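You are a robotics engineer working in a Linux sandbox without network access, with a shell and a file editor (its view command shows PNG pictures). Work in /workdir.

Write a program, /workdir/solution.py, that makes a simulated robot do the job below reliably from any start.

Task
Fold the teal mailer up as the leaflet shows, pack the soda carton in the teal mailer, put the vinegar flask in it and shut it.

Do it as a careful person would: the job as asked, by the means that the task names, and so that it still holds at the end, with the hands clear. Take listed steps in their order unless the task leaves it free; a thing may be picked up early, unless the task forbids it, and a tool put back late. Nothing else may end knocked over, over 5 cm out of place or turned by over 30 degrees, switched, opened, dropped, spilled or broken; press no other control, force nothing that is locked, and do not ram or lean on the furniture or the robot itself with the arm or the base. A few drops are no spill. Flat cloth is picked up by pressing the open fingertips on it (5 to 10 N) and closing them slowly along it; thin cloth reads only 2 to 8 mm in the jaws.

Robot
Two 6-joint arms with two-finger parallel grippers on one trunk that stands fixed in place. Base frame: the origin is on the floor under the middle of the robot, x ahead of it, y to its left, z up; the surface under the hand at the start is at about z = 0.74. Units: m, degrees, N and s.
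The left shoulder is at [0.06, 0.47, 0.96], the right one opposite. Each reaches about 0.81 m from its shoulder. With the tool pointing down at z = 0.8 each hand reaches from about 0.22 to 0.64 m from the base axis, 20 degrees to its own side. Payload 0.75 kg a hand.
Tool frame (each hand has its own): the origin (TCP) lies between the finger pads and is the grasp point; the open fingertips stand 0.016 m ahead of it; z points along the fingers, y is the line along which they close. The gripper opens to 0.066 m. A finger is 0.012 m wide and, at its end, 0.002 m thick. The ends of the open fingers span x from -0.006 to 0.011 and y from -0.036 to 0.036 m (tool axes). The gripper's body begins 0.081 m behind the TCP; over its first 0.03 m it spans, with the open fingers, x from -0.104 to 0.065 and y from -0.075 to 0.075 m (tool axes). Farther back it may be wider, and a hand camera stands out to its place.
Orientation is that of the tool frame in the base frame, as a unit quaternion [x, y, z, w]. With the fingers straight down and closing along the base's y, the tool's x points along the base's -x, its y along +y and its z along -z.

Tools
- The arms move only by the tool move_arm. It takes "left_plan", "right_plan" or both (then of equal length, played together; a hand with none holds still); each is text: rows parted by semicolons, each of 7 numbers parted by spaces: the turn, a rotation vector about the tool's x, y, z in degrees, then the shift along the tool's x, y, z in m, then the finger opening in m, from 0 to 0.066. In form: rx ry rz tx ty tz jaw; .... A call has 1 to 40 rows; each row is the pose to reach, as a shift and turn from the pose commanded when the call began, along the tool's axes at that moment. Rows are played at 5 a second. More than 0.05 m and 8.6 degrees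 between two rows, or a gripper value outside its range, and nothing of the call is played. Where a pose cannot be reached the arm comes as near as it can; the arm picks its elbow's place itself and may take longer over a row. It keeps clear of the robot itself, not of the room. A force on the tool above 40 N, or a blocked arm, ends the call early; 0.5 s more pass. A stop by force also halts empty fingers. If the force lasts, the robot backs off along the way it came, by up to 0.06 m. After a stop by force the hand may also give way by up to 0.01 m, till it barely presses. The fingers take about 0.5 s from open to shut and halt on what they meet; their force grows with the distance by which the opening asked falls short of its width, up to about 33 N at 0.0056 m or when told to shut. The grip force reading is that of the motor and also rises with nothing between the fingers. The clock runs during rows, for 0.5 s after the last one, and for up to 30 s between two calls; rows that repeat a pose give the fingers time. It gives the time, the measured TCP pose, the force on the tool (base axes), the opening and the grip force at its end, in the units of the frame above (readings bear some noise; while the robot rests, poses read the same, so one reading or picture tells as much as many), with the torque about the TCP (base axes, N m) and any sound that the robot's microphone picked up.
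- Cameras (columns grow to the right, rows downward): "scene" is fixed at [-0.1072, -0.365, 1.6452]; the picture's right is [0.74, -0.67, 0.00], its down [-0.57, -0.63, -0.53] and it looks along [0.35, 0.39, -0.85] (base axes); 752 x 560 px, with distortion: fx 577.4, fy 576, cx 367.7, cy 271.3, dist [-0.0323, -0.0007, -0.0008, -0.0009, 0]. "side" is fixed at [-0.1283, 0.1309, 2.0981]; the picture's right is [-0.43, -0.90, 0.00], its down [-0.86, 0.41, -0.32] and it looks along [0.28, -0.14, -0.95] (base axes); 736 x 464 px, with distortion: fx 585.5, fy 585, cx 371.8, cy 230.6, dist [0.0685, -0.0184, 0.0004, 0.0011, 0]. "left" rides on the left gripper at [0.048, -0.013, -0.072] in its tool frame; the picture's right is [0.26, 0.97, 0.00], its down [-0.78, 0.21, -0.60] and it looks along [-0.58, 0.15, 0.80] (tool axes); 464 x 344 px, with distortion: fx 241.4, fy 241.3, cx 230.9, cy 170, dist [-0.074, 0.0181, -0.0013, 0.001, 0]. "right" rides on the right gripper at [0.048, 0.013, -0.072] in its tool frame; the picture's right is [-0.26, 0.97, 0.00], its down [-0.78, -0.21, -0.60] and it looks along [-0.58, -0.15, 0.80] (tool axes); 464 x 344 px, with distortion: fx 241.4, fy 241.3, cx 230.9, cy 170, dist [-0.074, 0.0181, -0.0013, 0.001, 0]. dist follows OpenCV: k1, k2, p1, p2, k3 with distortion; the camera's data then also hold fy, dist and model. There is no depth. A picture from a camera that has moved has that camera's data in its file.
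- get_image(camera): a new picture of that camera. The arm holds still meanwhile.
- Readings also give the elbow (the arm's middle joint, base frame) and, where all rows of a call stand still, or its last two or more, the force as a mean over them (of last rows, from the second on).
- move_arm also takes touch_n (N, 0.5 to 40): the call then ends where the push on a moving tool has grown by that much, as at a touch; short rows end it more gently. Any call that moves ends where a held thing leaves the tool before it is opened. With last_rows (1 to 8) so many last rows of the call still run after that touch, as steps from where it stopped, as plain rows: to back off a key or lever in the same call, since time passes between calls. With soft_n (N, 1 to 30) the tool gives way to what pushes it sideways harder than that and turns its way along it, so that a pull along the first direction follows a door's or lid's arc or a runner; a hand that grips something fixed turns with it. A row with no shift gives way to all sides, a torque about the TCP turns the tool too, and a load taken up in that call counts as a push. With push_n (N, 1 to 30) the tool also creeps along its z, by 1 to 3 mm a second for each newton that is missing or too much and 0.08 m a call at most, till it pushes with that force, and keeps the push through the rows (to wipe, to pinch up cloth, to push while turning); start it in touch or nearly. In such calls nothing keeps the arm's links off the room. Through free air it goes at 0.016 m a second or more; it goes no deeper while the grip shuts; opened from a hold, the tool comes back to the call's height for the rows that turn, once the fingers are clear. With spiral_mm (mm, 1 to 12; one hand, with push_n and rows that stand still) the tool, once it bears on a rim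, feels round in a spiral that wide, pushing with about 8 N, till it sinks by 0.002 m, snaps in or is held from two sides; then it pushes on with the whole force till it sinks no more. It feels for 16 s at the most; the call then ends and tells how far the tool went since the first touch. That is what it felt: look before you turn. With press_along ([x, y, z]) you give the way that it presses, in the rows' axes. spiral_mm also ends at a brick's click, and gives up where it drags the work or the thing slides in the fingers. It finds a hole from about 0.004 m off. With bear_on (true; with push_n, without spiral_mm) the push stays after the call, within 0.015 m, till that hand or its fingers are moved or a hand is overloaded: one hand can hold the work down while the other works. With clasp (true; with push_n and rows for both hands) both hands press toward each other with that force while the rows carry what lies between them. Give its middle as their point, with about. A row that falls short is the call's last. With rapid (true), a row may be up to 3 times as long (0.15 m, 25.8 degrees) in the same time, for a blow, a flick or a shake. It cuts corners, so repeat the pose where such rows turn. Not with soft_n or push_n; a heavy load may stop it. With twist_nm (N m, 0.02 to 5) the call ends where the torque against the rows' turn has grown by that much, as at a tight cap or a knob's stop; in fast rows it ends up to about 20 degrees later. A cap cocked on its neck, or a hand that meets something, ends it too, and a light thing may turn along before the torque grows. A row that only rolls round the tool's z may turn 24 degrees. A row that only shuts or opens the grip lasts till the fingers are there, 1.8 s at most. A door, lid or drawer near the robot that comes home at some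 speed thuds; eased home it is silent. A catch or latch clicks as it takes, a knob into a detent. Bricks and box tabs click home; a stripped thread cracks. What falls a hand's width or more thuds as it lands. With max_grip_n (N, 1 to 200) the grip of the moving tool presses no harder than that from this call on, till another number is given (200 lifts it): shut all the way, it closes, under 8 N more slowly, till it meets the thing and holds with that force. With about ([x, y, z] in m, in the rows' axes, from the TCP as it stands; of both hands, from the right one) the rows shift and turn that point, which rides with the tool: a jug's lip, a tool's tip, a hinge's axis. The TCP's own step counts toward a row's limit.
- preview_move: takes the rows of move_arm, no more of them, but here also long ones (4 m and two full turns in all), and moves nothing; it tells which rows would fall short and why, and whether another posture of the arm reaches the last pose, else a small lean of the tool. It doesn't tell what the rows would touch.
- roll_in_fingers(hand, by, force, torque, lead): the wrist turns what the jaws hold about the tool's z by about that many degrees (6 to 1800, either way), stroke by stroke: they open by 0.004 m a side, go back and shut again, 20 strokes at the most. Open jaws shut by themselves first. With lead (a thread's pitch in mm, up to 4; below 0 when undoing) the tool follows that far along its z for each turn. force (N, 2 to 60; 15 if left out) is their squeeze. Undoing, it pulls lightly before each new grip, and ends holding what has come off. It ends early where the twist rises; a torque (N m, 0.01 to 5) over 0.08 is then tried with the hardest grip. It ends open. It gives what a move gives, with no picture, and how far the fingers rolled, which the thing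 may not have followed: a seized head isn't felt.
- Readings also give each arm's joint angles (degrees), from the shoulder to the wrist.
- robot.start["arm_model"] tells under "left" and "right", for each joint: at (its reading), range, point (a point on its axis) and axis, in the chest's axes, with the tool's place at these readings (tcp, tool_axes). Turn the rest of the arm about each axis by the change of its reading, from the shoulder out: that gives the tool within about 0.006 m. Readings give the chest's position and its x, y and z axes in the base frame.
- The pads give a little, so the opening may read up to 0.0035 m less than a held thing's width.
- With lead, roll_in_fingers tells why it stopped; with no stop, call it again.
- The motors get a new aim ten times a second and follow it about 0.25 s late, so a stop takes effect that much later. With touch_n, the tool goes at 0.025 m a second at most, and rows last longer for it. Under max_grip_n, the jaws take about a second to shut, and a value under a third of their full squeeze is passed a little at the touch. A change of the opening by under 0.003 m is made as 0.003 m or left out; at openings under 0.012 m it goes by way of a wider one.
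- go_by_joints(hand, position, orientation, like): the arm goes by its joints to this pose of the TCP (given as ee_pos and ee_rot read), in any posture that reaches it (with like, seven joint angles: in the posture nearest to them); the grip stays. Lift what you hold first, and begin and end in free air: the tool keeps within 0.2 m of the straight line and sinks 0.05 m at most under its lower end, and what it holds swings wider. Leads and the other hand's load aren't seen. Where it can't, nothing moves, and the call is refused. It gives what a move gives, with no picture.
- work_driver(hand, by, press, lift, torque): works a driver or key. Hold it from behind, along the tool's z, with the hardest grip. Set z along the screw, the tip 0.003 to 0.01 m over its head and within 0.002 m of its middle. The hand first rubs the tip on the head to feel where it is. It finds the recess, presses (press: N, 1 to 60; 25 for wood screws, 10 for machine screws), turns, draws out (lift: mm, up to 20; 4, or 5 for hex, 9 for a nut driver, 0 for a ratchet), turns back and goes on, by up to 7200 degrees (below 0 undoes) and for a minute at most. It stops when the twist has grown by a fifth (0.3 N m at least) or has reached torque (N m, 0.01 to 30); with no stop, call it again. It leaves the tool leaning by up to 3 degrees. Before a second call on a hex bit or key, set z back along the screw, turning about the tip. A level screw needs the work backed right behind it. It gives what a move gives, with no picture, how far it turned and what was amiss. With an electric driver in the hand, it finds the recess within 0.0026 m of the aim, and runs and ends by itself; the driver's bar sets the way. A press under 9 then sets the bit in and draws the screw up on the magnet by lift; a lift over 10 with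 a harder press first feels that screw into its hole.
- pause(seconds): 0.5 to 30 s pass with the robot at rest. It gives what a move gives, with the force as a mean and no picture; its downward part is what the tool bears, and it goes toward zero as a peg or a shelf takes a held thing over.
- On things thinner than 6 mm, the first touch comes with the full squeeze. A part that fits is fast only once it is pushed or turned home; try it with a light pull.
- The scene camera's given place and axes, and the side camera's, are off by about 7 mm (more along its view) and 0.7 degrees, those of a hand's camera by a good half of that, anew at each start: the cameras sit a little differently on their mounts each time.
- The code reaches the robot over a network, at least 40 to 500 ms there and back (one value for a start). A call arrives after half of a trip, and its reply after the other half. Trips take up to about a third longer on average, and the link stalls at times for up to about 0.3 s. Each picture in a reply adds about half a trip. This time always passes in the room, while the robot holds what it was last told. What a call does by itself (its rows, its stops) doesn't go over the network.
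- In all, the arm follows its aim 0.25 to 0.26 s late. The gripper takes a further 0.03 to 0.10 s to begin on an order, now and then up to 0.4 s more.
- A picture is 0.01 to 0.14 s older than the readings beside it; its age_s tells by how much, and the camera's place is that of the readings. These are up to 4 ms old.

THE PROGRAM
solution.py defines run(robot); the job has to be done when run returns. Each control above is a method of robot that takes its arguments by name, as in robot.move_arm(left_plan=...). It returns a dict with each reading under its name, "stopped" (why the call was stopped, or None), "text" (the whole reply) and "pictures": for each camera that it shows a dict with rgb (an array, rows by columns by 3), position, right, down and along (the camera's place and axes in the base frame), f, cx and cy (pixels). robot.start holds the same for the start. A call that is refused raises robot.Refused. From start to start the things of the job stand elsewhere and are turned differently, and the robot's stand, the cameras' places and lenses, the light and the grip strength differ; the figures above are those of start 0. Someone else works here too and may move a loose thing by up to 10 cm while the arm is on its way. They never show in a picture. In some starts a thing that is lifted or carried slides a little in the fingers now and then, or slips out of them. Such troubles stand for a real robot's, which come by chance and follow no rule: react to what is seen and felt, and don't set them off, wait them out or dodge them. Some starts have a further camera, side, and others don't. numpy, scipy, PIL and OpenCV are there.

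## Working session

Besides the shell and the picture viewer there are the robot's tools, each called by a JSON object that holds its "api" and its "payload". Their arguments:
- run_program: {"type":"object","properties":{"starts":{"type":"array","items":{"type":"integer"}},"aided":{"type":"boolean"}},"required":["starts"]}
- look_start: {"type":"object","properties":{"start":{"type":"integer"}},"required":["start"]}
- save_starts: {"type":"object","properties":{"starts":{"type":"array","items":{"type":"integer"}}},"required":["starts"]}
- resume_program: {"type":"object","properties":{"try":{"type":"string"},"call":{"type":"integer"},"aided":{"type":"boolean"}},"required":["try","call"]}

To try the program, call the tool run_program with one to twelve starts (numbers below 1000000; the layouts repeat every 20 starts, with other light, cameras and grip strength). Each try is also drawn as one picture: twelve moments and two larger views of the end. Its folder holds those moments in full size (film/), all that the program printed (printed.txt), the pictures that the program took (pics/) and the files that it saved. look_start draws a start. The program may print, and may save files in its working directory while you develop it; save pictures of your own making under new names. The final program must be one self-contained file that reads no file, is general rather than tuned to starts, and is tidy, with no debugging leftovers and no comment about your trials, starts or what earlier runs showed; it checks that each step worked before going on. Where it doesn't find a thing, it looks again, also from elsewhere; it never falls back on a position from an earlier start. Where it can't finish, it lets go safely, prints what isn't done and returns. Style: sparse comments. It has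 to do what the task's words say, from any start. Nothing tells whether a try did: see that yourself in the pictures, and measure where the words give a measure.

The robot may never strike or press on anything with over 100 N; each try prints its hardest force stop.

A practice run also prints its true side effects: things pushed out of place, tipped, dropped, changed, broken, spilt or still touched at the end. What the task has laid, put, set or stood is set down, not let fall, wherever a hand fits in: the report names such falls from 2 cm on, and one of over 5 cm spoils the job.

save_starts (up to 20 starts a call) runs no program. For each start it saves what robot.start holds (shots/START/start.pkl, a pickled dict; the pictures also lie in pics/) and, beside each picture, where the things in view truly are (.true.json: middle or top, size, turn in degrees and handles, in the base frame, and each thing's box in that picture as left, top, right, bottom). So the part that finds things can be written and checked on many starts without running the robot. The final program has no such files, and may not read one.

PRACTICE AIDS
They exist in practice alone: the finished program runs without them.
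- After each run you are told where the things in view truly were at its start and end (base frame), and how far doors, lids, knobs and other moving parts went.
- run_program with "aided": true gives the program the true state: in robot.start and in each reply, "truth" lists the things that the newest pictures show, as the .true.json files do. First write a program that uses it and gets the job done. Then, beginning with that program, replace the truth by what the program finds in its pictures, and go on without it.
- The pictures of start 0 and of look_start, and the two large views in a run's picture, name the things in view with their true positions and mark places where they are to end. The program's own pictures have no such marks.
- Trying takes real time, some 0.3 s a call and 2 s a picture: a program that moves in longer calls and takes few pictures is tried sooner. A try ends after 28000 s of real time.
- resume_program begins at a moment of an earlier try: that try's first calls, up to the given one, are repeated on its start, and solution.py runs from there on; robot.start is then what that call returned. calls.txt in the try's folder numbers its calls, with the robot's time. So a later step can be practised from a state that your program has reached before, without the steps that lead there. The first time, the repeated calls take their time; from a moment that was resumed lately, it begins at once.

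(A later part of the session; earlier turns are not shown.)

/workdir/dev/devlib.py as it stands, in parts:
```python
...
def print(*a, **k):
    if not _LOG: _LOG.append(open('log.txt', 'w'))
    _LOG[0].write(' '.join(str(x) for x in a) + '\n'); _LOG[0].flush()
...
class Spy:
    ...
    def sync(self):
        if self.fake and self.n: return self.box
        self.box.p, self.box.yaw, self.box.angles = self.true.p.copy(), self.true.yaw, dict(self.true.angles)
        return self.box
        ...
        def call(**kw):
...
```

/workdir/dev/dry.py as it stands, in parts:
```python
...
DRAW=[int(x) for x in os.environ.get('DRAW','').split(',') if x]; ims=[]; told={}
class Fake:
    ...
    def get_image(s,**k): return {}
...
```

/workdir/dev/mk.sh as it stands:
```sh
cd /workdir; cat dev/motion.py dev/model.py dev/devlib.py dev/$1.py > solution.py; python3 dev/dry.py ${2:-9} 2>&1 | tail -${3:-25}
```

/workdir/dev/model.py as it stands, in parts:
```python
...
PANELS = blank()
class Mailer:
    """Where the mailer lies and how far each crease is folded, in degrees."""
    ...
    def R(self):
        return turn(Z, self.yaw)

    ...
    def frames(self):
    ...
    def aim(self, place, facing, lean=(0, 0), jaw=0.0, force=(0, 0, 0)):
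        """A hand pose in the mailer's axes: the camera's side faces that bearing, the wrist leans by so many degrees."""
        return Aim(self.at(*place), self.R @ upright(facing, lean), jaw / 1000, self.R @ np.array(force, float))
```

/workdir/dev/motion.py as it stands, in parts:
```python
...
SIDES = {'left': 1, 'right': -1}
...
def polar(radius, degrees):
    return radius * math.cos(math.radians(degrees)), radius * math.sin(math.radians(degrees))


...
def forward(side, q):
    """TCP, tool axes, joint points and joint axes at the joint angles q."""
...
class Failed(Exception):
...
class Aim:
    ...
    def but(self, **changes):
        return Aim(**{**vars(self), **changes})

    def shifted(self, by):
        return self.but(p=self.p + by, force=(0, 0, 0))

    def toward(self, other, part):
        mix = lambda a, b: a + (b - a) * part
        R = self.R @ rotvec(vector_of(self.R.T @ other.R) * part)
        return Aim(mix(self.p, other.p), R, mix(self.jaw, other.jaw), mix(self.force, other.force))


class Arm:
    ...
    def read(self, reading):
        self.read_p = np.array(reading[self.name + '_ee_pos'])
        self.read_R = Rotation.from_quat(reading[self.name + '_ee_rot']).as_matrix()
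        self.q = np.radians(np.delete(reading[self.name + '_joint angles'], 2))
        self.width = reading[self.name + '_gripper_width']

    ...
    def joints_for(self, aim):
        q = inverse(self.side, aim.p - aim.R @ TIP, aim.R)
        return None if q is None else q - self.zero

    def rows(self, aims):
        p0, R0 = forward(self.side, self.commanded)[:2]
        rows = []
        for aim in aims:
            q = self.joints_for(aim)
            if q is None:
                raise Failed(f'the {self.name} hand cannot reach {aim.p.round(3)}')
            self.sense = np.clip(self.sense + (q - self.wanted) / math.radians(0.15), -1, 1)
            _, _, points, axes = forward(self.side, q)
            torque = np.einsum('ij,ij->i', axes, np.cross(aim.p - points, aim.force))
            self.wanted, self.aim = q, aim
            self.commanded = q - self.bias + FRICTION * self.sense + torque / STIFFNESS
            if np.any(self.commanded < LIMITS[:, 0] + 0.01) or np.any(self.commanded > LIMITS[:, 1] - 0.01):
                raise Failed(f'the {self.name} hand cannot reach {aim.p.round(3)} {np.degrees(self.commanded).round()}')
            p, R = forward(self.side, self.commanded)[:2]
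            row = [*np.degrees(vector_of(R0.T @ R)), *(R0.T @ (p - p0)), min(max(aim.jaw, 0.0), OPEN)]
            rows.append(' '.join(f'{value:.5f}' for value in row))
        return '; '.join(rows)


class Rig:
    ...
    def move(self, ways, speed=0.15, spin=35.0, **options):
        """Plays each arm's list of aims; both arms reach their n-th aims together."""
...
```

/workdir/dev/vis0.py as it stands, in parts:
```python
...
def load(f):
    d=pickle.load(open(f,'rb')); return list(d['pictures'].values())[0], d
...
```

View /tmp/a.png

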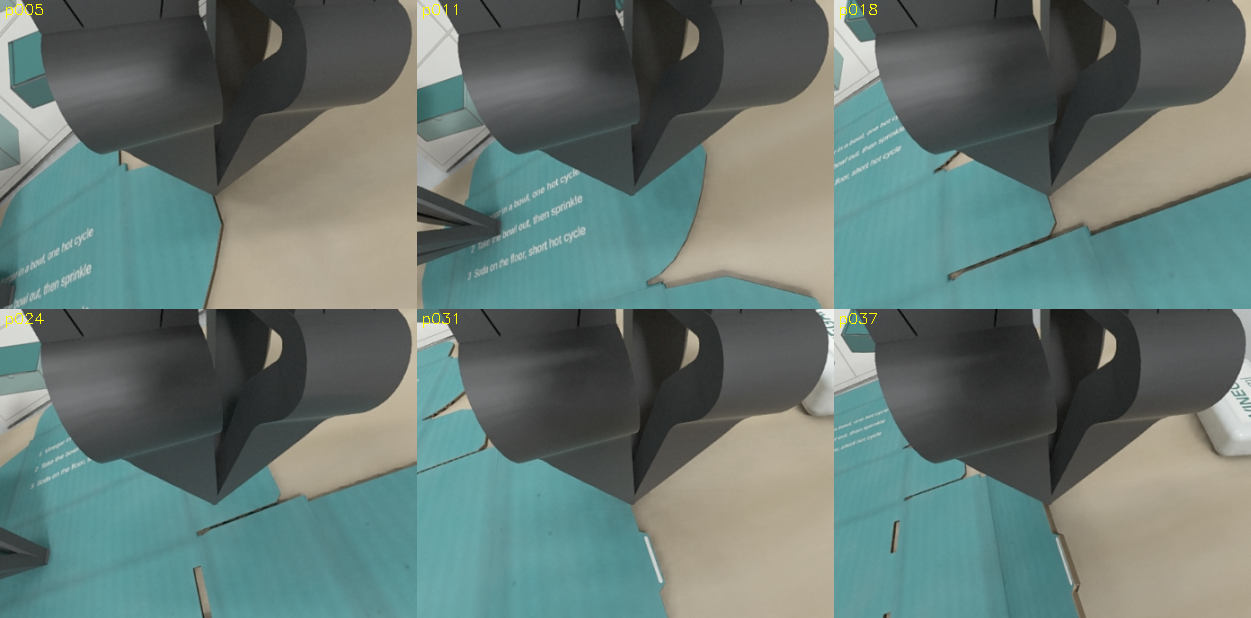

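```bash
cd /workdir && cat dev/stiff.py; cd dev; python3 stiff.py 12
```

```text
import sys,pickle,glob
sys.path.insert(0,'/workdir/dev')
from motion import *
np.set_printoptions(precision=2,suppress=True,linewidth=200)
A=[];B=[]
for run in sys.argv[1:]:
  for n,name,r,st in pickle.load(open(glob.glob('/workdir/runs/%03d_*/hist.pkl'%int(run))[0],'rb')):
    if 'time' not in r: continue
    st=pickle.loads(st)
    for h,s in SIDES.items():
        q=np.radians(np.delete(r[h+'_joint angles'],2)); p,R,P,ax=forward(s,q)
        tau=np.einsum('ij,ij->i',ax,np.cross(p-P,r[h+'_wrist_force'])+r[h+'_moment'])
        A.append(q-st['arms'][h]['commanded']);B.append(tau)
A=np.array(A);B=np.array(B)
for j in range(6):
    k,b=np.polyfit(A[:,j],B[:,j],1); print(j,'K %.1f'%k,'sag deg %.2f'%np.degrees(-b/k),'res',np.std(B[:,j]-k*A[:,j]-b).round(2),'range',B[:,j].min().round(2),B[:,j].max().round(2))
0 K 75.0 sag deg 0.01 res 0.56 range -7.05 1.29
1 K 216.0 sag deg 1.36 res 1.4 range -19.16 3.28
2 K 227.1 sag deg 0.50 res 1.1 range -10.32 3.92
3 K 60.3 sag deg -0.24 res 0.34 range -1.81 2.99
4 K 79.4 sag deg 0.22 res 0.93 range -3.61 3.0
5 K 9.3 sag deg -0.37 res 0.13 range -0.29 0.29
```

```bash
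cd /workdir/dev && cat > stiff2.py <<'E'
import sys,pickle,glob
from motion import *
np.set_printoptions(precision=2,suppress=True,linewidth=200)
for h,s in SIDES.items():
  A=[];B=[];G=[];SE=[];FR=[]
  for run in sys.argv[1:]:
    for n,name,r,st in pickle.load(open(glob.glob('/workdir/runs/%03d_*/hist.pkl'%int(run))[0],'rb')):
        if 'time' not in r: continue
        st=pickle.loads(st)
        q=np.radians(np.delete(r[h+'_joint angles'],2)); p,R,P,ax=forward(s,q)
        tau=np.einsum('ij,ij->i',ax,np.cross(p-P,r[h+'_wrist_force'])+r[h+'_moment'])
        M=[(1,0.79,P[1]*0.33+P[2]*0.67),(2,0.32,(P[2]+P[3])/2),(3,0.41,(P[3]+P[4])/2),(4,0.115,P[4]),(5,0.84,p+R@[-0.01,0,-0.09])]
        G.append([sum(np.cross(c-P[j],[0,0,-9.81*m])@ax[j] for k,m,c in M if k>=j) for j in range(6)])
        A.append(q-st['arms'][h]['commanded']);B.append(tau); SE.append(st['arms'][h]['sense']); FR.append(not st['arms'][h]['aim'][1]['force'].any())
  A,B,G,SE,FR=map(np.array,(A,B,G,SE,FR))
  for j in range(6):
    M=np.c_[A[:,j],G[:,j],np.ones(len(A))]; c=np.linalg.lstsq(M,B[:,j],rcond=None)[0]
    print(h,j,'K,g,c',c,'res %.2f'%np.std(B[:,j]-M@c),'g',G[:,j].min().round(1),G[:,j].max().round(1),'fric',np.percentile(-B[FR,j]*SE[FR,j],[20,50,80]))
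E
python3 stiff2.py 8 9 10 11 12
```

```text
left 0 K,g,c [68.3   0.   -0.03] res 0.49 g 0.0 0.0 fric [-0.38  0.07  0.42]
left 1 K,g,c [216.79  -0.37  -1.93] res 0.97 g 8.5 10.7 fric [-0.18  1.44  1.77]
left 2 K,g,c [217.62  -1.39   2.97] res 1.04 g 3.3 4.3 fric [0.32 1.24 2.26]
left 3 K,g,c [41.31 -1.89  0.29] res 0.23 g -0.3 -0.2 fric [-0.24 -0.06  0.18]
left 4 K,g,c [ 3.31 -6.39  1.09] res 0.62 g 0.1 0.3 fric [-0.31  1.06  3.  ]
left 5 K,g,c [ 5.18 -2.07  0.24] res 0.08 g -0.0 0.0 fric [0.03 0.07 0.09]
right 0 K,g,c [69.97  0.   -0.11] res 0.60 g 0.0 0.0 fric [-0.4  -0.08  0.74]
right 1 K,g,c [127.68  -0.22  -0.5 ] res 0.83 g 5.8 9.4 fric [0.22 0.83 1.67]
right 2 K,g,c [203.11  -1.03   1.91] res 0.91 g 2.5 4.2 fric [0.86 1.91 2.52]
right 3 K,g,c [52.77  0.08  0.1 ] res 0.46 g -0.4 0.0 fric [-0.52 -0.23  0.24]
right 4 K,g,c [124.03  -0.85  -0.23] res 0.87 g -0.5 0.2 fric [-0.19  0.69  1.41]
right 5 K,g,c [ 5.3   0.9  -0.05] res 0.09 g -0.0 0.1 fric [0.   0.03 0.13]
```

```bash
cd /workdir && sed -i 's/^STIFFNESS = .*/STIFFNESS = np.array([72.0, 230.0, 220.0, 55.0, 110.0, 10.0])/' dev/motion.py && cat > dev/e8.py <<'E'
RESUME = None
def experiment(rig, spy):
    L, R, box = rig.left, rig.right, spy.box
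    pic = lambda cam: spy.get_image(camera=cam)
    def anchor(x, y):
        a = box.aim((x, y, 3), 180, (0, 35))
        if L.aim.p[2] < 0.77: rig.move({L: [L.aim.shifted(0), L.aim.shifted(Z * .02)]}, speed=0.04)
        rig.move({L: [a.shifted(Z * .07), a.shifted(Z * .015)]})
        rig.move({L: [a, a.but(force=(0, 0, -18))]}, speed=0.03)
        spy.sync()
    def lift(x, y0, r, lean, f, name, facing=180):
        A = lambda y, z, f=(0, 0, 0): box.aim((x, y, z), facing, (0, -lean), 0, f)
        rig.move({R: [A(y0 - r - 12, 70), A(y0 - r - 12, 15)]})
        rig.move({R: [A(y0 - r - 12, 0), A(y0 - r - 12, 0, (0, 0, -2)), A(y0 - r - 2, 0, (0, 0, -2)), A(y0 - r - 2, 0, (0, f, -1))]}, speed=0.03)
        for a in (16, 30, 45, 60):
            c, s = polar(1, a)
            rig.move({R: [A(y0 - r * c - 2, 1 + r * s, (0, f * c, -f * s))]}, speed=0.03)
        rig.move({R: [A(y0 - r * c - 2, 1 + r * s), A(y0 - r - 10, 70)]}, speed=0.05)
        return A
    anchor(170, 60); lift(175, -82, 51, 0, 5, 'wing')
    anchor(80, 60); lift(80, -90, 53, 0, 5, 'ear')
    pic('right')
    def arc(a, r, lean=30):
        c, s = polar(r, a)
        return box.aim((85, -90 - c, 1.5 + s), 180, (0, -lean))
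    rig.move({R: [arc(30, 75), arc(2, 62), arc(5, 38), arc(30, 38), arc(60, 38), arc(90, 38)]}, speed=0.05)
    rig.move({R: [arc(120, 38), arc(150, 38), arc(165, 38)]}, speed=0.05)
    rig.move({R: [arc(176, 38), arc(176, 38).but(force=(0, 0, -4))]}, speed=0.03)
    rig.move({R: [arc(150, 40), arc(110, 45), arc(50, 50)]}, speed=0.05)
    pic('right')
    rig.move({R: [arc(60, 70, 0), arc(130, 70, 0), arc(130, 45, 0), arc(100, 45, 0), arc(70, 42, 0), arc(45, 40, 0)]}, speed=0.05)
    rig.move({R: [arc(90, 45, 0), arc(130, 45, 0)]}, speed=0.05)
    rig.move({R: [arc(90, 45, 0), arc(45, 40, 0), arc(5, 40, 0)]}, speed=0.05)
    rig.move({R: [arc(45, 45, 0), arc(90, 45, 0), arc(130, 45, 0)]}, speed=0.05)
E
sh dev/mk.sh e8
```

```text
2 l f+-lid -1; l f--lid 0
4 r f+-wingR -1; r f--wingR 1
12 l f+-back -1; l f--back 0
14 r f+-back earR -1; r f--back earR 1
23 r f+-back 1; r f--back 0
28 r f+-back earR 2; r f--back earR 2
dry ok 66 s 29 calls
```

{"api": "run_program", "payload": {"starts": [9], "aided": true}}

```text
start 9: the program ran to its end; ended at 67 s after 29 calls; force stops 0; side effects: ck box back is still touched; picture: runs/013_start9/film.png
truly, at the start (base frame, m): teal mailer middle [0.342, -0.02, 0.75], turned -90.0 degrees; soda carton middle [0.42, 0.328, 0.764], turned 124.0 degrees; teal mailer inside top [0.346, -0.02, 0.752], turned -90.0 degrees; vinegar flask middle [0.389, -0.374, 0.761], turned -18.0 degrees; teal mailer left wall top middle [0.342, 0.136, 0.75], turned to -0.0 degrees (shut 90.0, open 0.0); teal mailer left inner wall middle [0.342, 0.168, 0.75], turned to -0.0 degrees (shut 90.0, open 0.0); teal mailer left outer wall middle [0.342, 0.103, 0.75], turned to 0.0 degrees (shut 90.0, open 0.0); teal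 mailer left front ear middle [0.257, 0.095, 0.75], turned to -0.0 degrees (shut 90.0, open 0.0); teal mailer left back ear middle [0.427, 0.095, 0.75], turned to 0.0 degrees (shut 90.0, open 0.0); teal mailer right inner wall middle [0.342, -0.208, 0.75], turned to -0.0 degrees (shut 90.0, open 0.0); teal mailer right wall top middle [0.342, -0.176, 0.75], turned to -0.0 degrees (shut 90.0, open 0.0); teal mailer right back ear middle [0.427, -0.135, 0.75], turned to 0.0 degrees (shut 90.0, open 0.0); teal mailer right outer wall middle [0.342, -0.143, 0.75], turned to 0.0 degrees (shut 90.0, open 0.0); teal mailer front wall middle [0.256, -0.02, 0.75], turned to 0.0 degrees (shut 90.0, open 0.0); teal mailer back wall middle [0.428, -0.02, 0.75], turned to -0.0 degrees (shut 90.0, open 0.0); teal mailer right lid wing middle [0.513, -0.124, 0.75], turned to 0.0 degrees (shut 90.0, open 0.0)
truly, at the end (base frame, m): teal mailer middle [0.349, -0.026, 0.751], turned -89.0 degrees; soda carton middle [0.42, 0.328, 0.764], turned 124.0 degrees; teal mailer inside top [0.353, -0.026, 0.752], turned -89.0 degrees; vinegar flask middle [0.389, -0.374, 0.761], turned -18.0 degrees; teal mailer left back ear middle [0.432, 0.09, 0.751], turned to 0.1 degrees (shut 90.0, open 0.0); teal mailer right back ear middle [0.435, -0.136, 0.763], turned to 30.9 degrees (shut 90.0, open 0.0); cleaning kit board middle [0.42, -0.02, 0.744], turned -90.0 degrees; teal mailer back wall middle [0.435, -0.025, 0.75], turned to 0.0 degrees (shut 90.0, open 0.0); teal mailer left outer wall middle [0.347, 0.097, 0.751], turned to 0.0 degrees (shut 90.0, open 0.0); teal mailer left lid wing middle [0.519, 0.08, 0.751], turned to 0.2 degrees (shut 90.0, open 0.0); teal mailer right lid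 wing middle [0.522, -0.127, 0.751], turned to 1.2 degrees (shut 90.0, open 0.0); teal mailer right outer wall middle [0.351, -0.149, 0.751], turned to 0.0 degrees (shut 90.0, open 0.0); teal mailer left wall top middle [0.347, 0.13, 0.751], turned to -0.0 degrees (shut 90.0, open 0.0); teal mailer lid middle [0.519, -0.023, 0.75], turned to 0.0 degrees (shut 90.0, open 0.0); teal mailer right wall top middle [0.351, -0.182, 0.751], turned to -0.0 degrees (shut 90.0, open 0.0); teal mailer left inner wall middle [0.346, 0.162, 0.751], turned to -0.0 degrees (shut 90.0, open 0.0)
truly, parts that move: teal mailer left wall top turns from 90 (shut) to 0 (open) degrees: -0 at the start, -0 to -0 on the way, -0 at the end; teal mailer left inner wall turns from 90 (shut) to 0 (open) degrees: -0 at the start, -0 to -0 on the way, -0 at the end; teal mailer left outer wall turns from 90 (shut) to 0 (open) degrees: 0 at the start, 0 to 0 on the way, 0 at the end; teal mailer left front ear turns from 90 (shut) to 0 (open) degrees: -0 at the start, -0 to -0 on the way, 0 at the end; teal mailer left back ear turns from 90 (shut) to 0 (open) degrees: 0 at the start, 0 to 0.1 on the way, 0.1 at the end; teal mailer right inner wall turns from 90 (shut) to 0 (open) degrees: -0 at the start, -0 to -0 on the way, -0 at the end; teal mailer right wall top turns from 90 (shut) to 0 (open) degrees: -0 at the start, -0 to -0 on the way, -0 at the end; teal mailer right back ear turns from 90 (shut) to 0 (open) degrees: 0 at the start, 0 to 172 on the way, 30.9 at the end
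```

```bash
cd /workdir && cat runs/013_start9/log.txt
```

```text
1 l 170,60,18 e -3,5,-8 F -8,6,3 w 0.0 | tilt 0/0 carton 420,328,764/124/0 flask 389,-374,761/-18/0 board 420,-20,744/-90/0 box 342,-20,0.0
2 l 170,60,3 e 3,0,4 F 3,-1,27 w 0.0 | tilt 0/1 box 346,-22,-0.5
3 r 175,-145,15 e -1,-3,-3 F 2,0,3 w 0.0 | box 346,-23,-0.5
4 r 175,-135,0 e 2,-4,1 F -10,-14,7 w 0.0 | 
5 r 175,-133,15 e -1,-6,-10 F 3,-5,-6 w 0.0 | RLW 3
6 r 175,-128,26 e -15,16,-10 F 0,2,-5 w 0.0 | RLW 1 box 346,-22,-0.5
7 r 175,-120,37 e -11,11,-8 F -12,-10,2 w 0.0 | 
8 r 175,-110,45 e -9,6,-10 F -12,-10,2 w 0.0 | 
9 r 175,-143,70 e 0,-2,-8 F 14,10,-3 w 0.0 | 
10 l 170,60,23 e -1,5,-12 F 10,-6,-6 w 0.0 | tilt 0/0 box 345,-22,0.0
11 l 80,60,18 e 1,-1,-2 F 2,-3,3 w 0.0 | box 345,-21,-0.5
12 l 80,60,3 e 1,-3,3 F 0,1,25 w 0.0 | tilt 0/1 box 347,-24,-0.5
13 r 80,-155,15 e 0,-2,-2 F 1,-1,2 w 0.0 | box 347,-25,0.0
14 r 80,-145,0 e 3,-5,1 F -6,-15,7 w 0.0 | tilt 0/0
15 r 80,-143,16 e 3,-6,-6 F 2,-6,-6 w 0.0 | RBE 9 tilt 0/1
16 r 80,-138,27 e 3,-8,-7 F 1,-6,-4 w 0.0 | RBE 22 box 347,-24,-0.5
17 r 80,-129,38 e 2,-11,-7 F -1,-8,-2 w 0.0 | RBE 35
18 r 80,-118,47 e 3,-11,-5 F -8,-14,9 w 0.0 | RBE 52
19 r 80,-153,70 e 0,-2,-4 F 8,8,-4 w 0.0 | RBE 23
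20 pic right 
21 r 85,-90,39 e 1,-4,-2 F -7,-8,2 w 0.0 | RBE 96 box 349,-26,1.0
22 r 85,-53,11 e 1,-3,-2 F -6,-6,6 w 0.0 | RBE 172 box 349,-25,1.0
23 r 85,-52,4 e 3,-2,5 F -6,-10,17 w 0.0 | 
24 r 85,-122,40 e 0,-1,-2 F 8,6,-5 w 0.0 | RBE 96 box 349,-26,1.0
25 pic right 
26 r 85,-118,30 e -1,-1,-6 F 8,9,-5 w 0.0 | RBE 38
27 r 85,-61,36 e 1,-2,-4 F -8,-9,1 w 0.0 | RBE 70
28 r 85,-130,5 e 0,-1,-2 F 1,2,5 w 0.0 | RBE 0
29 r 85,-61,36 e -1,-2,-3 F -8,-10,1 w 0.0 | RBE 30
```

```bash
cd /workdir
python3 - <<'E'
s=open('/workdir/dev/motion.py').read()
s=s.replace('''    def rows(self, aims):''','''    def swing(self, start, end):
        """Aims from start to end with every joint turning evenly, so that the wrist never winds up."""
        a, b = self.joints_for(start), self.joints_for(end)
        if a is None or b is None:
            raise Failed(f'the {self.name} hand cannot reach {end.p.round(3)}')
        way = []
        for part in np.linspace(0, 1, 2 + int(np.abs(b - a).max() / 0.35))[1:]:
            p, R = forward(self.side, a + (b - a) * part + self.zero)[:2]
            way.append(start.toward(end, part).but(R=R))
        return way

    def over(self, aim, height):
        """A way to the aim that crosses at the given height."""
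        up, across = (a.shifted(Z * max(0.0, height - a.p[2])) for a in (self.aim, aim))
        return [up, *self.swing(up, across), aim]

    def rows(self, aims):''')
open('/workdir/dev/motion.py','w').write(s)
s=open('/workdir/dev/model.py').read()
s+='''
    def folded(self, angles):
        other = Mailer(self.p, self.yaw)
        other.angles = {**self.angles, **angles}
        return other

    def carried(self, aim, panel, other):
        """The aim of a hand that holds the panel, once the mailer has become the other."""
        (R0, p0), (R1, p1) = self.frames()[panel], other.frames()[panel]
        return aim.but(p=p1 + R1 @ R0.T @ (aim.p - p0), R=R1 @ R0.T @ aim.R)
'''
open('/workdir/dev/model.py','w').write(s)
E
cat > dev/e9.py <<'E'
RESUME = (13, 24)
def experiment(rig, spy):
    L, R, box = rig.left, rig.right, spy.box
    def look(*cams):
        for c in cams: spy.get_image(camera=c)
        spy.sync()
    box.angles['back ear', -1] = 96
    rig.move({L: [L.aim.shifted(0), L.aim.shifted(Z * .02)]}, speed=0.04)
    rig.move({L: L.over(box.aim((-20, 130, 120), 120, (-10, 20), 66), 0.85), R: [R.aim.shifted(Z * .04)]})
    look('left')
    ear = ('back ear', -1)
    ref = box.folded({ear: 90, 'back': 0})
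    g = ref.carried(ref.aim((80, -90, 22), 180, (15, 0), 30), ear, box)
    rig.move({R: R.over(g.shifted(-g.R[:, 2] * .04), 0.83) + [g]}, speed=0.08)
    rig.move({R: [g.but(jaw=0)]})
    g = g.but(jaw=0)
    for a in (20, 45, 70):
        goal = box.folded({'back': a, ear: 90}); goal.p = box.p + (np.array([0.37, 0.0, 0.749]) - box.p) * max(0, a - 20) / 50; goal.yaw = 0
        rig.move({R: [box.carried(g, ear, goal)]}, speed=0.06)
        spy.get_image(camera='left')
    goal = goal.folded({'back': 35})
    g = box.carried(g, ear, goal)
    vars(box).update(vars(goal))
    rig.move({R: [g, g.but(jaw=.03), g.but(jaw=.03).shifted(-g.R[:, 2] * .05)]}, speed=0.06)
    look('left')
    a = box.aim((30, -40, 3), 180, (-8, -30))
    rig.move({R: R.over(a.shifted(Z * .015), 0.84)})
    rig.move({R: [a, a.but(force=(0, 0, -18))]}, speed=0.03)
    look('left')
    f, r = 5, 58.5
    A = lambda x, z, f=(0, 0, 0): box.aim((x, 25, z), 90, (0, 0), 0, f)
    rig.move({L: L.over(A(-127, 15), 0.85)})
    rig.move({L: [A(-127, 0), A(-127, 0, (0, 0, -2)), A(-117, 0, (0, 0, -2)), A(-117, 0, (f, 0, -1))]}, speed=0.03)
    for a in (16, 30, 45, 60, 75, 90):
        c, s = polar(1, a); box.angles['front'] = a
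        rig.move({L: [A(-58.5 - r * c, 1 + r * s, (f * c, 0, -f * s))]}, speed=0.03)
    box.angles['front'] = 45
    rig.move({L: [L.aim.shifted(0), A(-80, 75)]}, speed=0.05)
    look('left', 'side')
E
DRAW=32,46 sh dev/mk.sh e9
```

```text
29 r f+-back earR -1; r f--back earR -1
30 r f--back earR 1
32 r f--back earR -1
39 r f--back earR -1
42 l rail-plate 7; l f+-front -1; l f--front 1
48 l f--front 0
dry ok 41 s 51 calls
```

View /tmp/d.png

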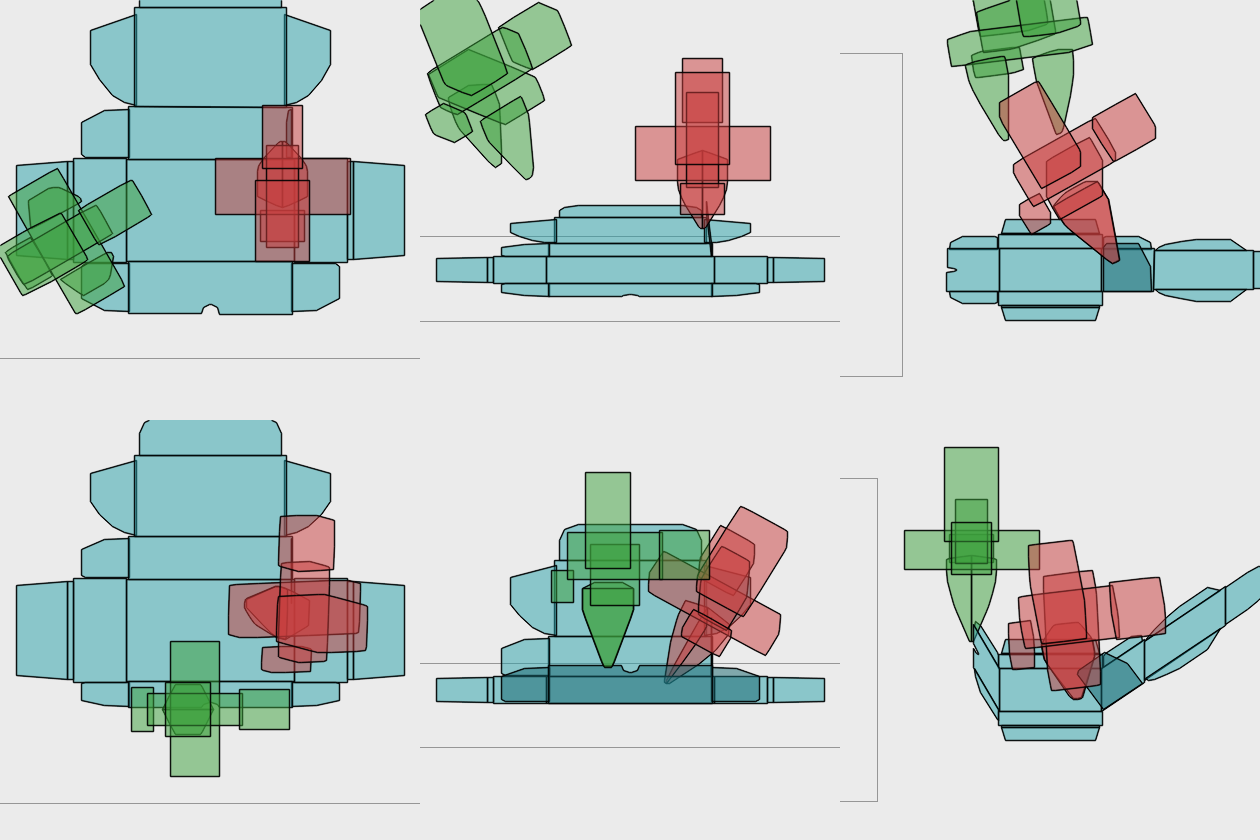

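```bash
cd /workdir && sed -i 's/box.aim((30, -40, 3), 180, (-8, -30))/box.aim((28, -10, 3), 180, (0, -30))/; s/box.aim((x, 25, z), 90/box.aim((x, 35, z), 90/; s/(16, 30, 45, 60, 75, 90)/(16, 30, 45, 60, 75, 85)/' dev/e9.py && sh dev/mk.sh e9
```

```text
29 r f+-back earR -1; r f--back earR -1
30 r f--back earR 1
32 r f--back earR -1
38 r rail-back earR 6
39 r rail-back earR -1
42 l rail-plate 7; l f+-front -1; l f--front 1
47 l rail-right rail 12
48 l rail-right rail 7
dry ok 41 s 51 calls
```

{"api": "resume_program", "payload": {"try": "013_start9", "call": 24, "aided": true}}

```text
start 9: the program ran to its end; ended at 97 s after 27 calls; force stops 0; side effects: ck box is still touched; picture: runs/014_start9/film.png
truly, at the start (base frame, m): teal mailer middle [0.342, -0.02, 0.75], turned -90.0 degrees; soda carton middle [0.42, 0.328, 0.764], turned 124.0 degrees; teal mailer inside top [0.346, -0.02, 0.752], turned -90.0 degrees; vinegar flask middle [0.389, -0.374, 0.761], turned -18.0 degrees; teal mailer left wall top middle [0.342, 0.136, 0.75], turned to -0.0 degrees (shut 90.0, open 0.0); teal mailer left inner wall middle [0.342, 0.168, 0.75], turned to -0.0 degrees (shut 90.0, open 0.0); teal mailer left outer wall middle [0.342, 0.103, 0.75], turned to 0.0 degrees (shut 90.0, open 0.0); teal mailer left front ear middle [0.257, 0.095, 0.75], turned to -0.0 degrees (shut 90.0, open 0.0); teal mailer left back ear middle [0.427, 0.095, 0.75], turned to 0.0 degrees (shut 90.0, open 0.0); teal mailer right inner wall middle [0.342, -0.208, 0.75], turned to -0.0 degrees (shut 90.0, open 0.0); teal mailer right wall top middle [0.342, -0.176, 0.75], turned to -0.0 degrees (shut 90.0, open 0.0); teal mailer right back ear middle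 [0.427, -0.135, 0.75], turned to 0.0 degrees (shut 90.0, open 0.0); teal mailer right outer wall middle [0.342, -0.143, 0.75], turned to 0.0 degrees (shut 90.0, open 0.0); teal mailer front wall middle [0.256, -0.02, 0.75], turned to 0.0 degrees (shut 90.0, open 0.0); teal mailer back wall middle [0.428, -0.02, 0.75], turned to -0.0 degrees (shut 90.0, open 0.0); teal mailer right lid wing middle [0.513, -0.124, 0.75], turned to 0.0 degrees (shut 90.0, open 0.0)
truly, at the end (base frame, m): teal mailer middle [0.374, 0.0, 0.75], turned -88.0 degrees; soda carton middle [0.42, 0.328, 0.764], turned 124.0 degrees; teal mailer inside top [0.378, 0.0, 0.752], turned -88.0 degrees; vinegar flask middle [0.389, -0.374, 0.761], turned -18.0 degrees; cleaning kit board middle [0.42, -0.02, 0.744], turned -90.0 degrees; teal mailer back wall middle [0.457, 0.002, 0.764], turned to 26.1 degrees (shut 90.0, open 0.0); teal mailer right back ear middle [0.447, -0.088, 0.785], turned to 90.7 degrees (shut 90.0, open 0.0); teal mailer front wall middle [0.288, -0.002, 0.751], turned to 1.1 degrees (shut 90.0, open 0.0); teal mailer right outer wall middle [0.378, -0.123, 0.751], turned to 0.2 degrees (shut 90.0, open 0.0); teal mailer left front ear middle [0.286, 0.112, 0.751], turned to 0.0 degrees (shut 90.0, open 0.0); teal mailer lid middle [0.533, 0.004, 0.8], turned to -0.2 degrees (shut 90.0, open 0.0); teal mailer right wall top middle [0.378, -0.156, 0.751], turned to -0.0 degrees (shut 90.0, open 0.0); teal mailer left back ear middle [0.453, 0.117, 0.763], turned to 0.1 degrees (shut 90.0, open 0.0); teal mailer left outer wall middle [0.371, 0.123, 0.75], turned to 0.0 degrees (shut 90.0, open 0.0); teal mailer right front ear middle [0.293, -0.117, 0.751], turned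 to 0.7 degrees (shut 90.0, open 0.0); teal mailer right lid wing middle [0.536, -0.099, 0.801], turned to 1.2 degrees (shut 90.0, open 0.0)
truly, parts that move: teal mailer left wall top turns from 90 (shut) to 0 (open) degrees: -0 at the start, -0 to -0 on the way, -0 at the end; teal mailer left inner wall turns from 90 (shut) to 0 (open) degrees: -0 at the start, -0 to -0 on the way, 0 at the end; teal mailer left outer wall turns from 90 (shut) to 0 (open) degrees: 0 at the start, 0 to 0.1 on the way, 0 at the end; teal mailer left front ear turns from 90 (shut) to 0 (open) degrees: -0 at the start, -0 to -0 on the way, 0 at the end; teal mailer left back ear turns from 90 (shut) to 0 (open) degrees: 0 at the start, 0 to 0.1 on the way, 0.1 at the end; teal mailer right inner wall turns from 90 (shut) to 0 (open) degrees: -0 at the start, -0 to -0 on the way, -0 at the end; teal mailer right wall top turns from 90 (shut) to 0 (open) degrees: -0 at the start, -0 to -0 on the way, -0 at the end; teal mailer right back ear turns from 90 (shut) to 0 (open) degrees: 0 at the start, 0 to 172 on the way, 90.7 at the end
```

```bash
cd /workdir && cat runs/014_start9/log.txt; python3 dev/mont.py last 3 0.9 'p0*'
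```

```text
25 l 80,60,23 e -2,1,-6 F 7,-6,-7 w 0.0 | RBE 96 RLW 1 tilt 0/0 carton 420,328,764/124/0 flask 389,-374,761/-18/0 board 420,-20,744/-90/0 box 348,-25,1.0
26 l -20,130,120 e 1,1,-1 F 7,-6,-3 w 65.6 | 
26 r 85,-122,80 e 1,-2,-2 F 1,0,-6 w 0.0 | 
27 pic left 
28 r 80,-88,22 e 0,0,-1 F 3,2,0 w 30.0 | 
29 r 80,-88,22 e -1,-1,-1 F 0,-1,2 w 1.8 | box 349,-21,0.5
30 r 72,-90,29 e 1,-1,-2 F 8,7,-1 w 1.8 | RBE 90 BW 19 tilt 0/1
31 pic left 
32 r 73,-80,33 e -2,0,-3 F 6,8,-3 w 1.8 | RBE 89 BW 42 tilt 1/1 box 358,-8,0.0
33 pic left tilt 1/2
34 r 73,-70,31 e -3,0,-3 F 2,1,4 w 1.8 | RBE 90 BW 66 tilt 2/3 box 365,1,1.0
35 pic left box 366,1,1.0
36 r 47,-90,79 e -2,-1,-5 F 7,7,-4 w 29.8 | BW 27 FW 1 tilt 27/27 box 380,-3,1.5
37 pic left 
38 r 28,-10,18 e 0,-3,-2 F 1,2,3 w 0.0 | BW 26 tilt 10/11 box 374,-3,1.5
39 r 28,-10,3 e 1,-2,0 F -5,-7,26 w 0.0 | tilt 0/0 box 374,-0,1.5
40 pic left 
41 l -127,35,15 e 0,3,-2 F 1,-1,2 w 0.0 | 
42 l -117,35,0 e -9,3,1 F 0,2,6 w 0.0 | 
   !! left hand out of reach, approached as far as the arm can : row 4 (row 4: the arm would meet the robot's body; short by 0.006 m and 0.0 degrees)
43 l -115,35,17 e -13,6,-4 F 0,-1,-6 w 0.0 | 
44 l -109,35,30 e -19,5,-7 F 0,0,-5 w 0.0 | 
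45 l -100,35,42 e -21,5,-9 F -1,0,-6 w 0.0 | 
46 l -88,35,52 e -24,5,-9 F -1,1,-5 w 0.0 | 
47 l -74,35,58 e -27,3,-10 F -5,10,2 w 0.0 | 
48 l -64,35,59 e -33,1,-10 F -5,10,2 w 0.0 | 
49 l -80,35,75 e -29,-1,-6 F 5,-11,-3 w 0.0 | 
50 pic left 
51 pic side 
```

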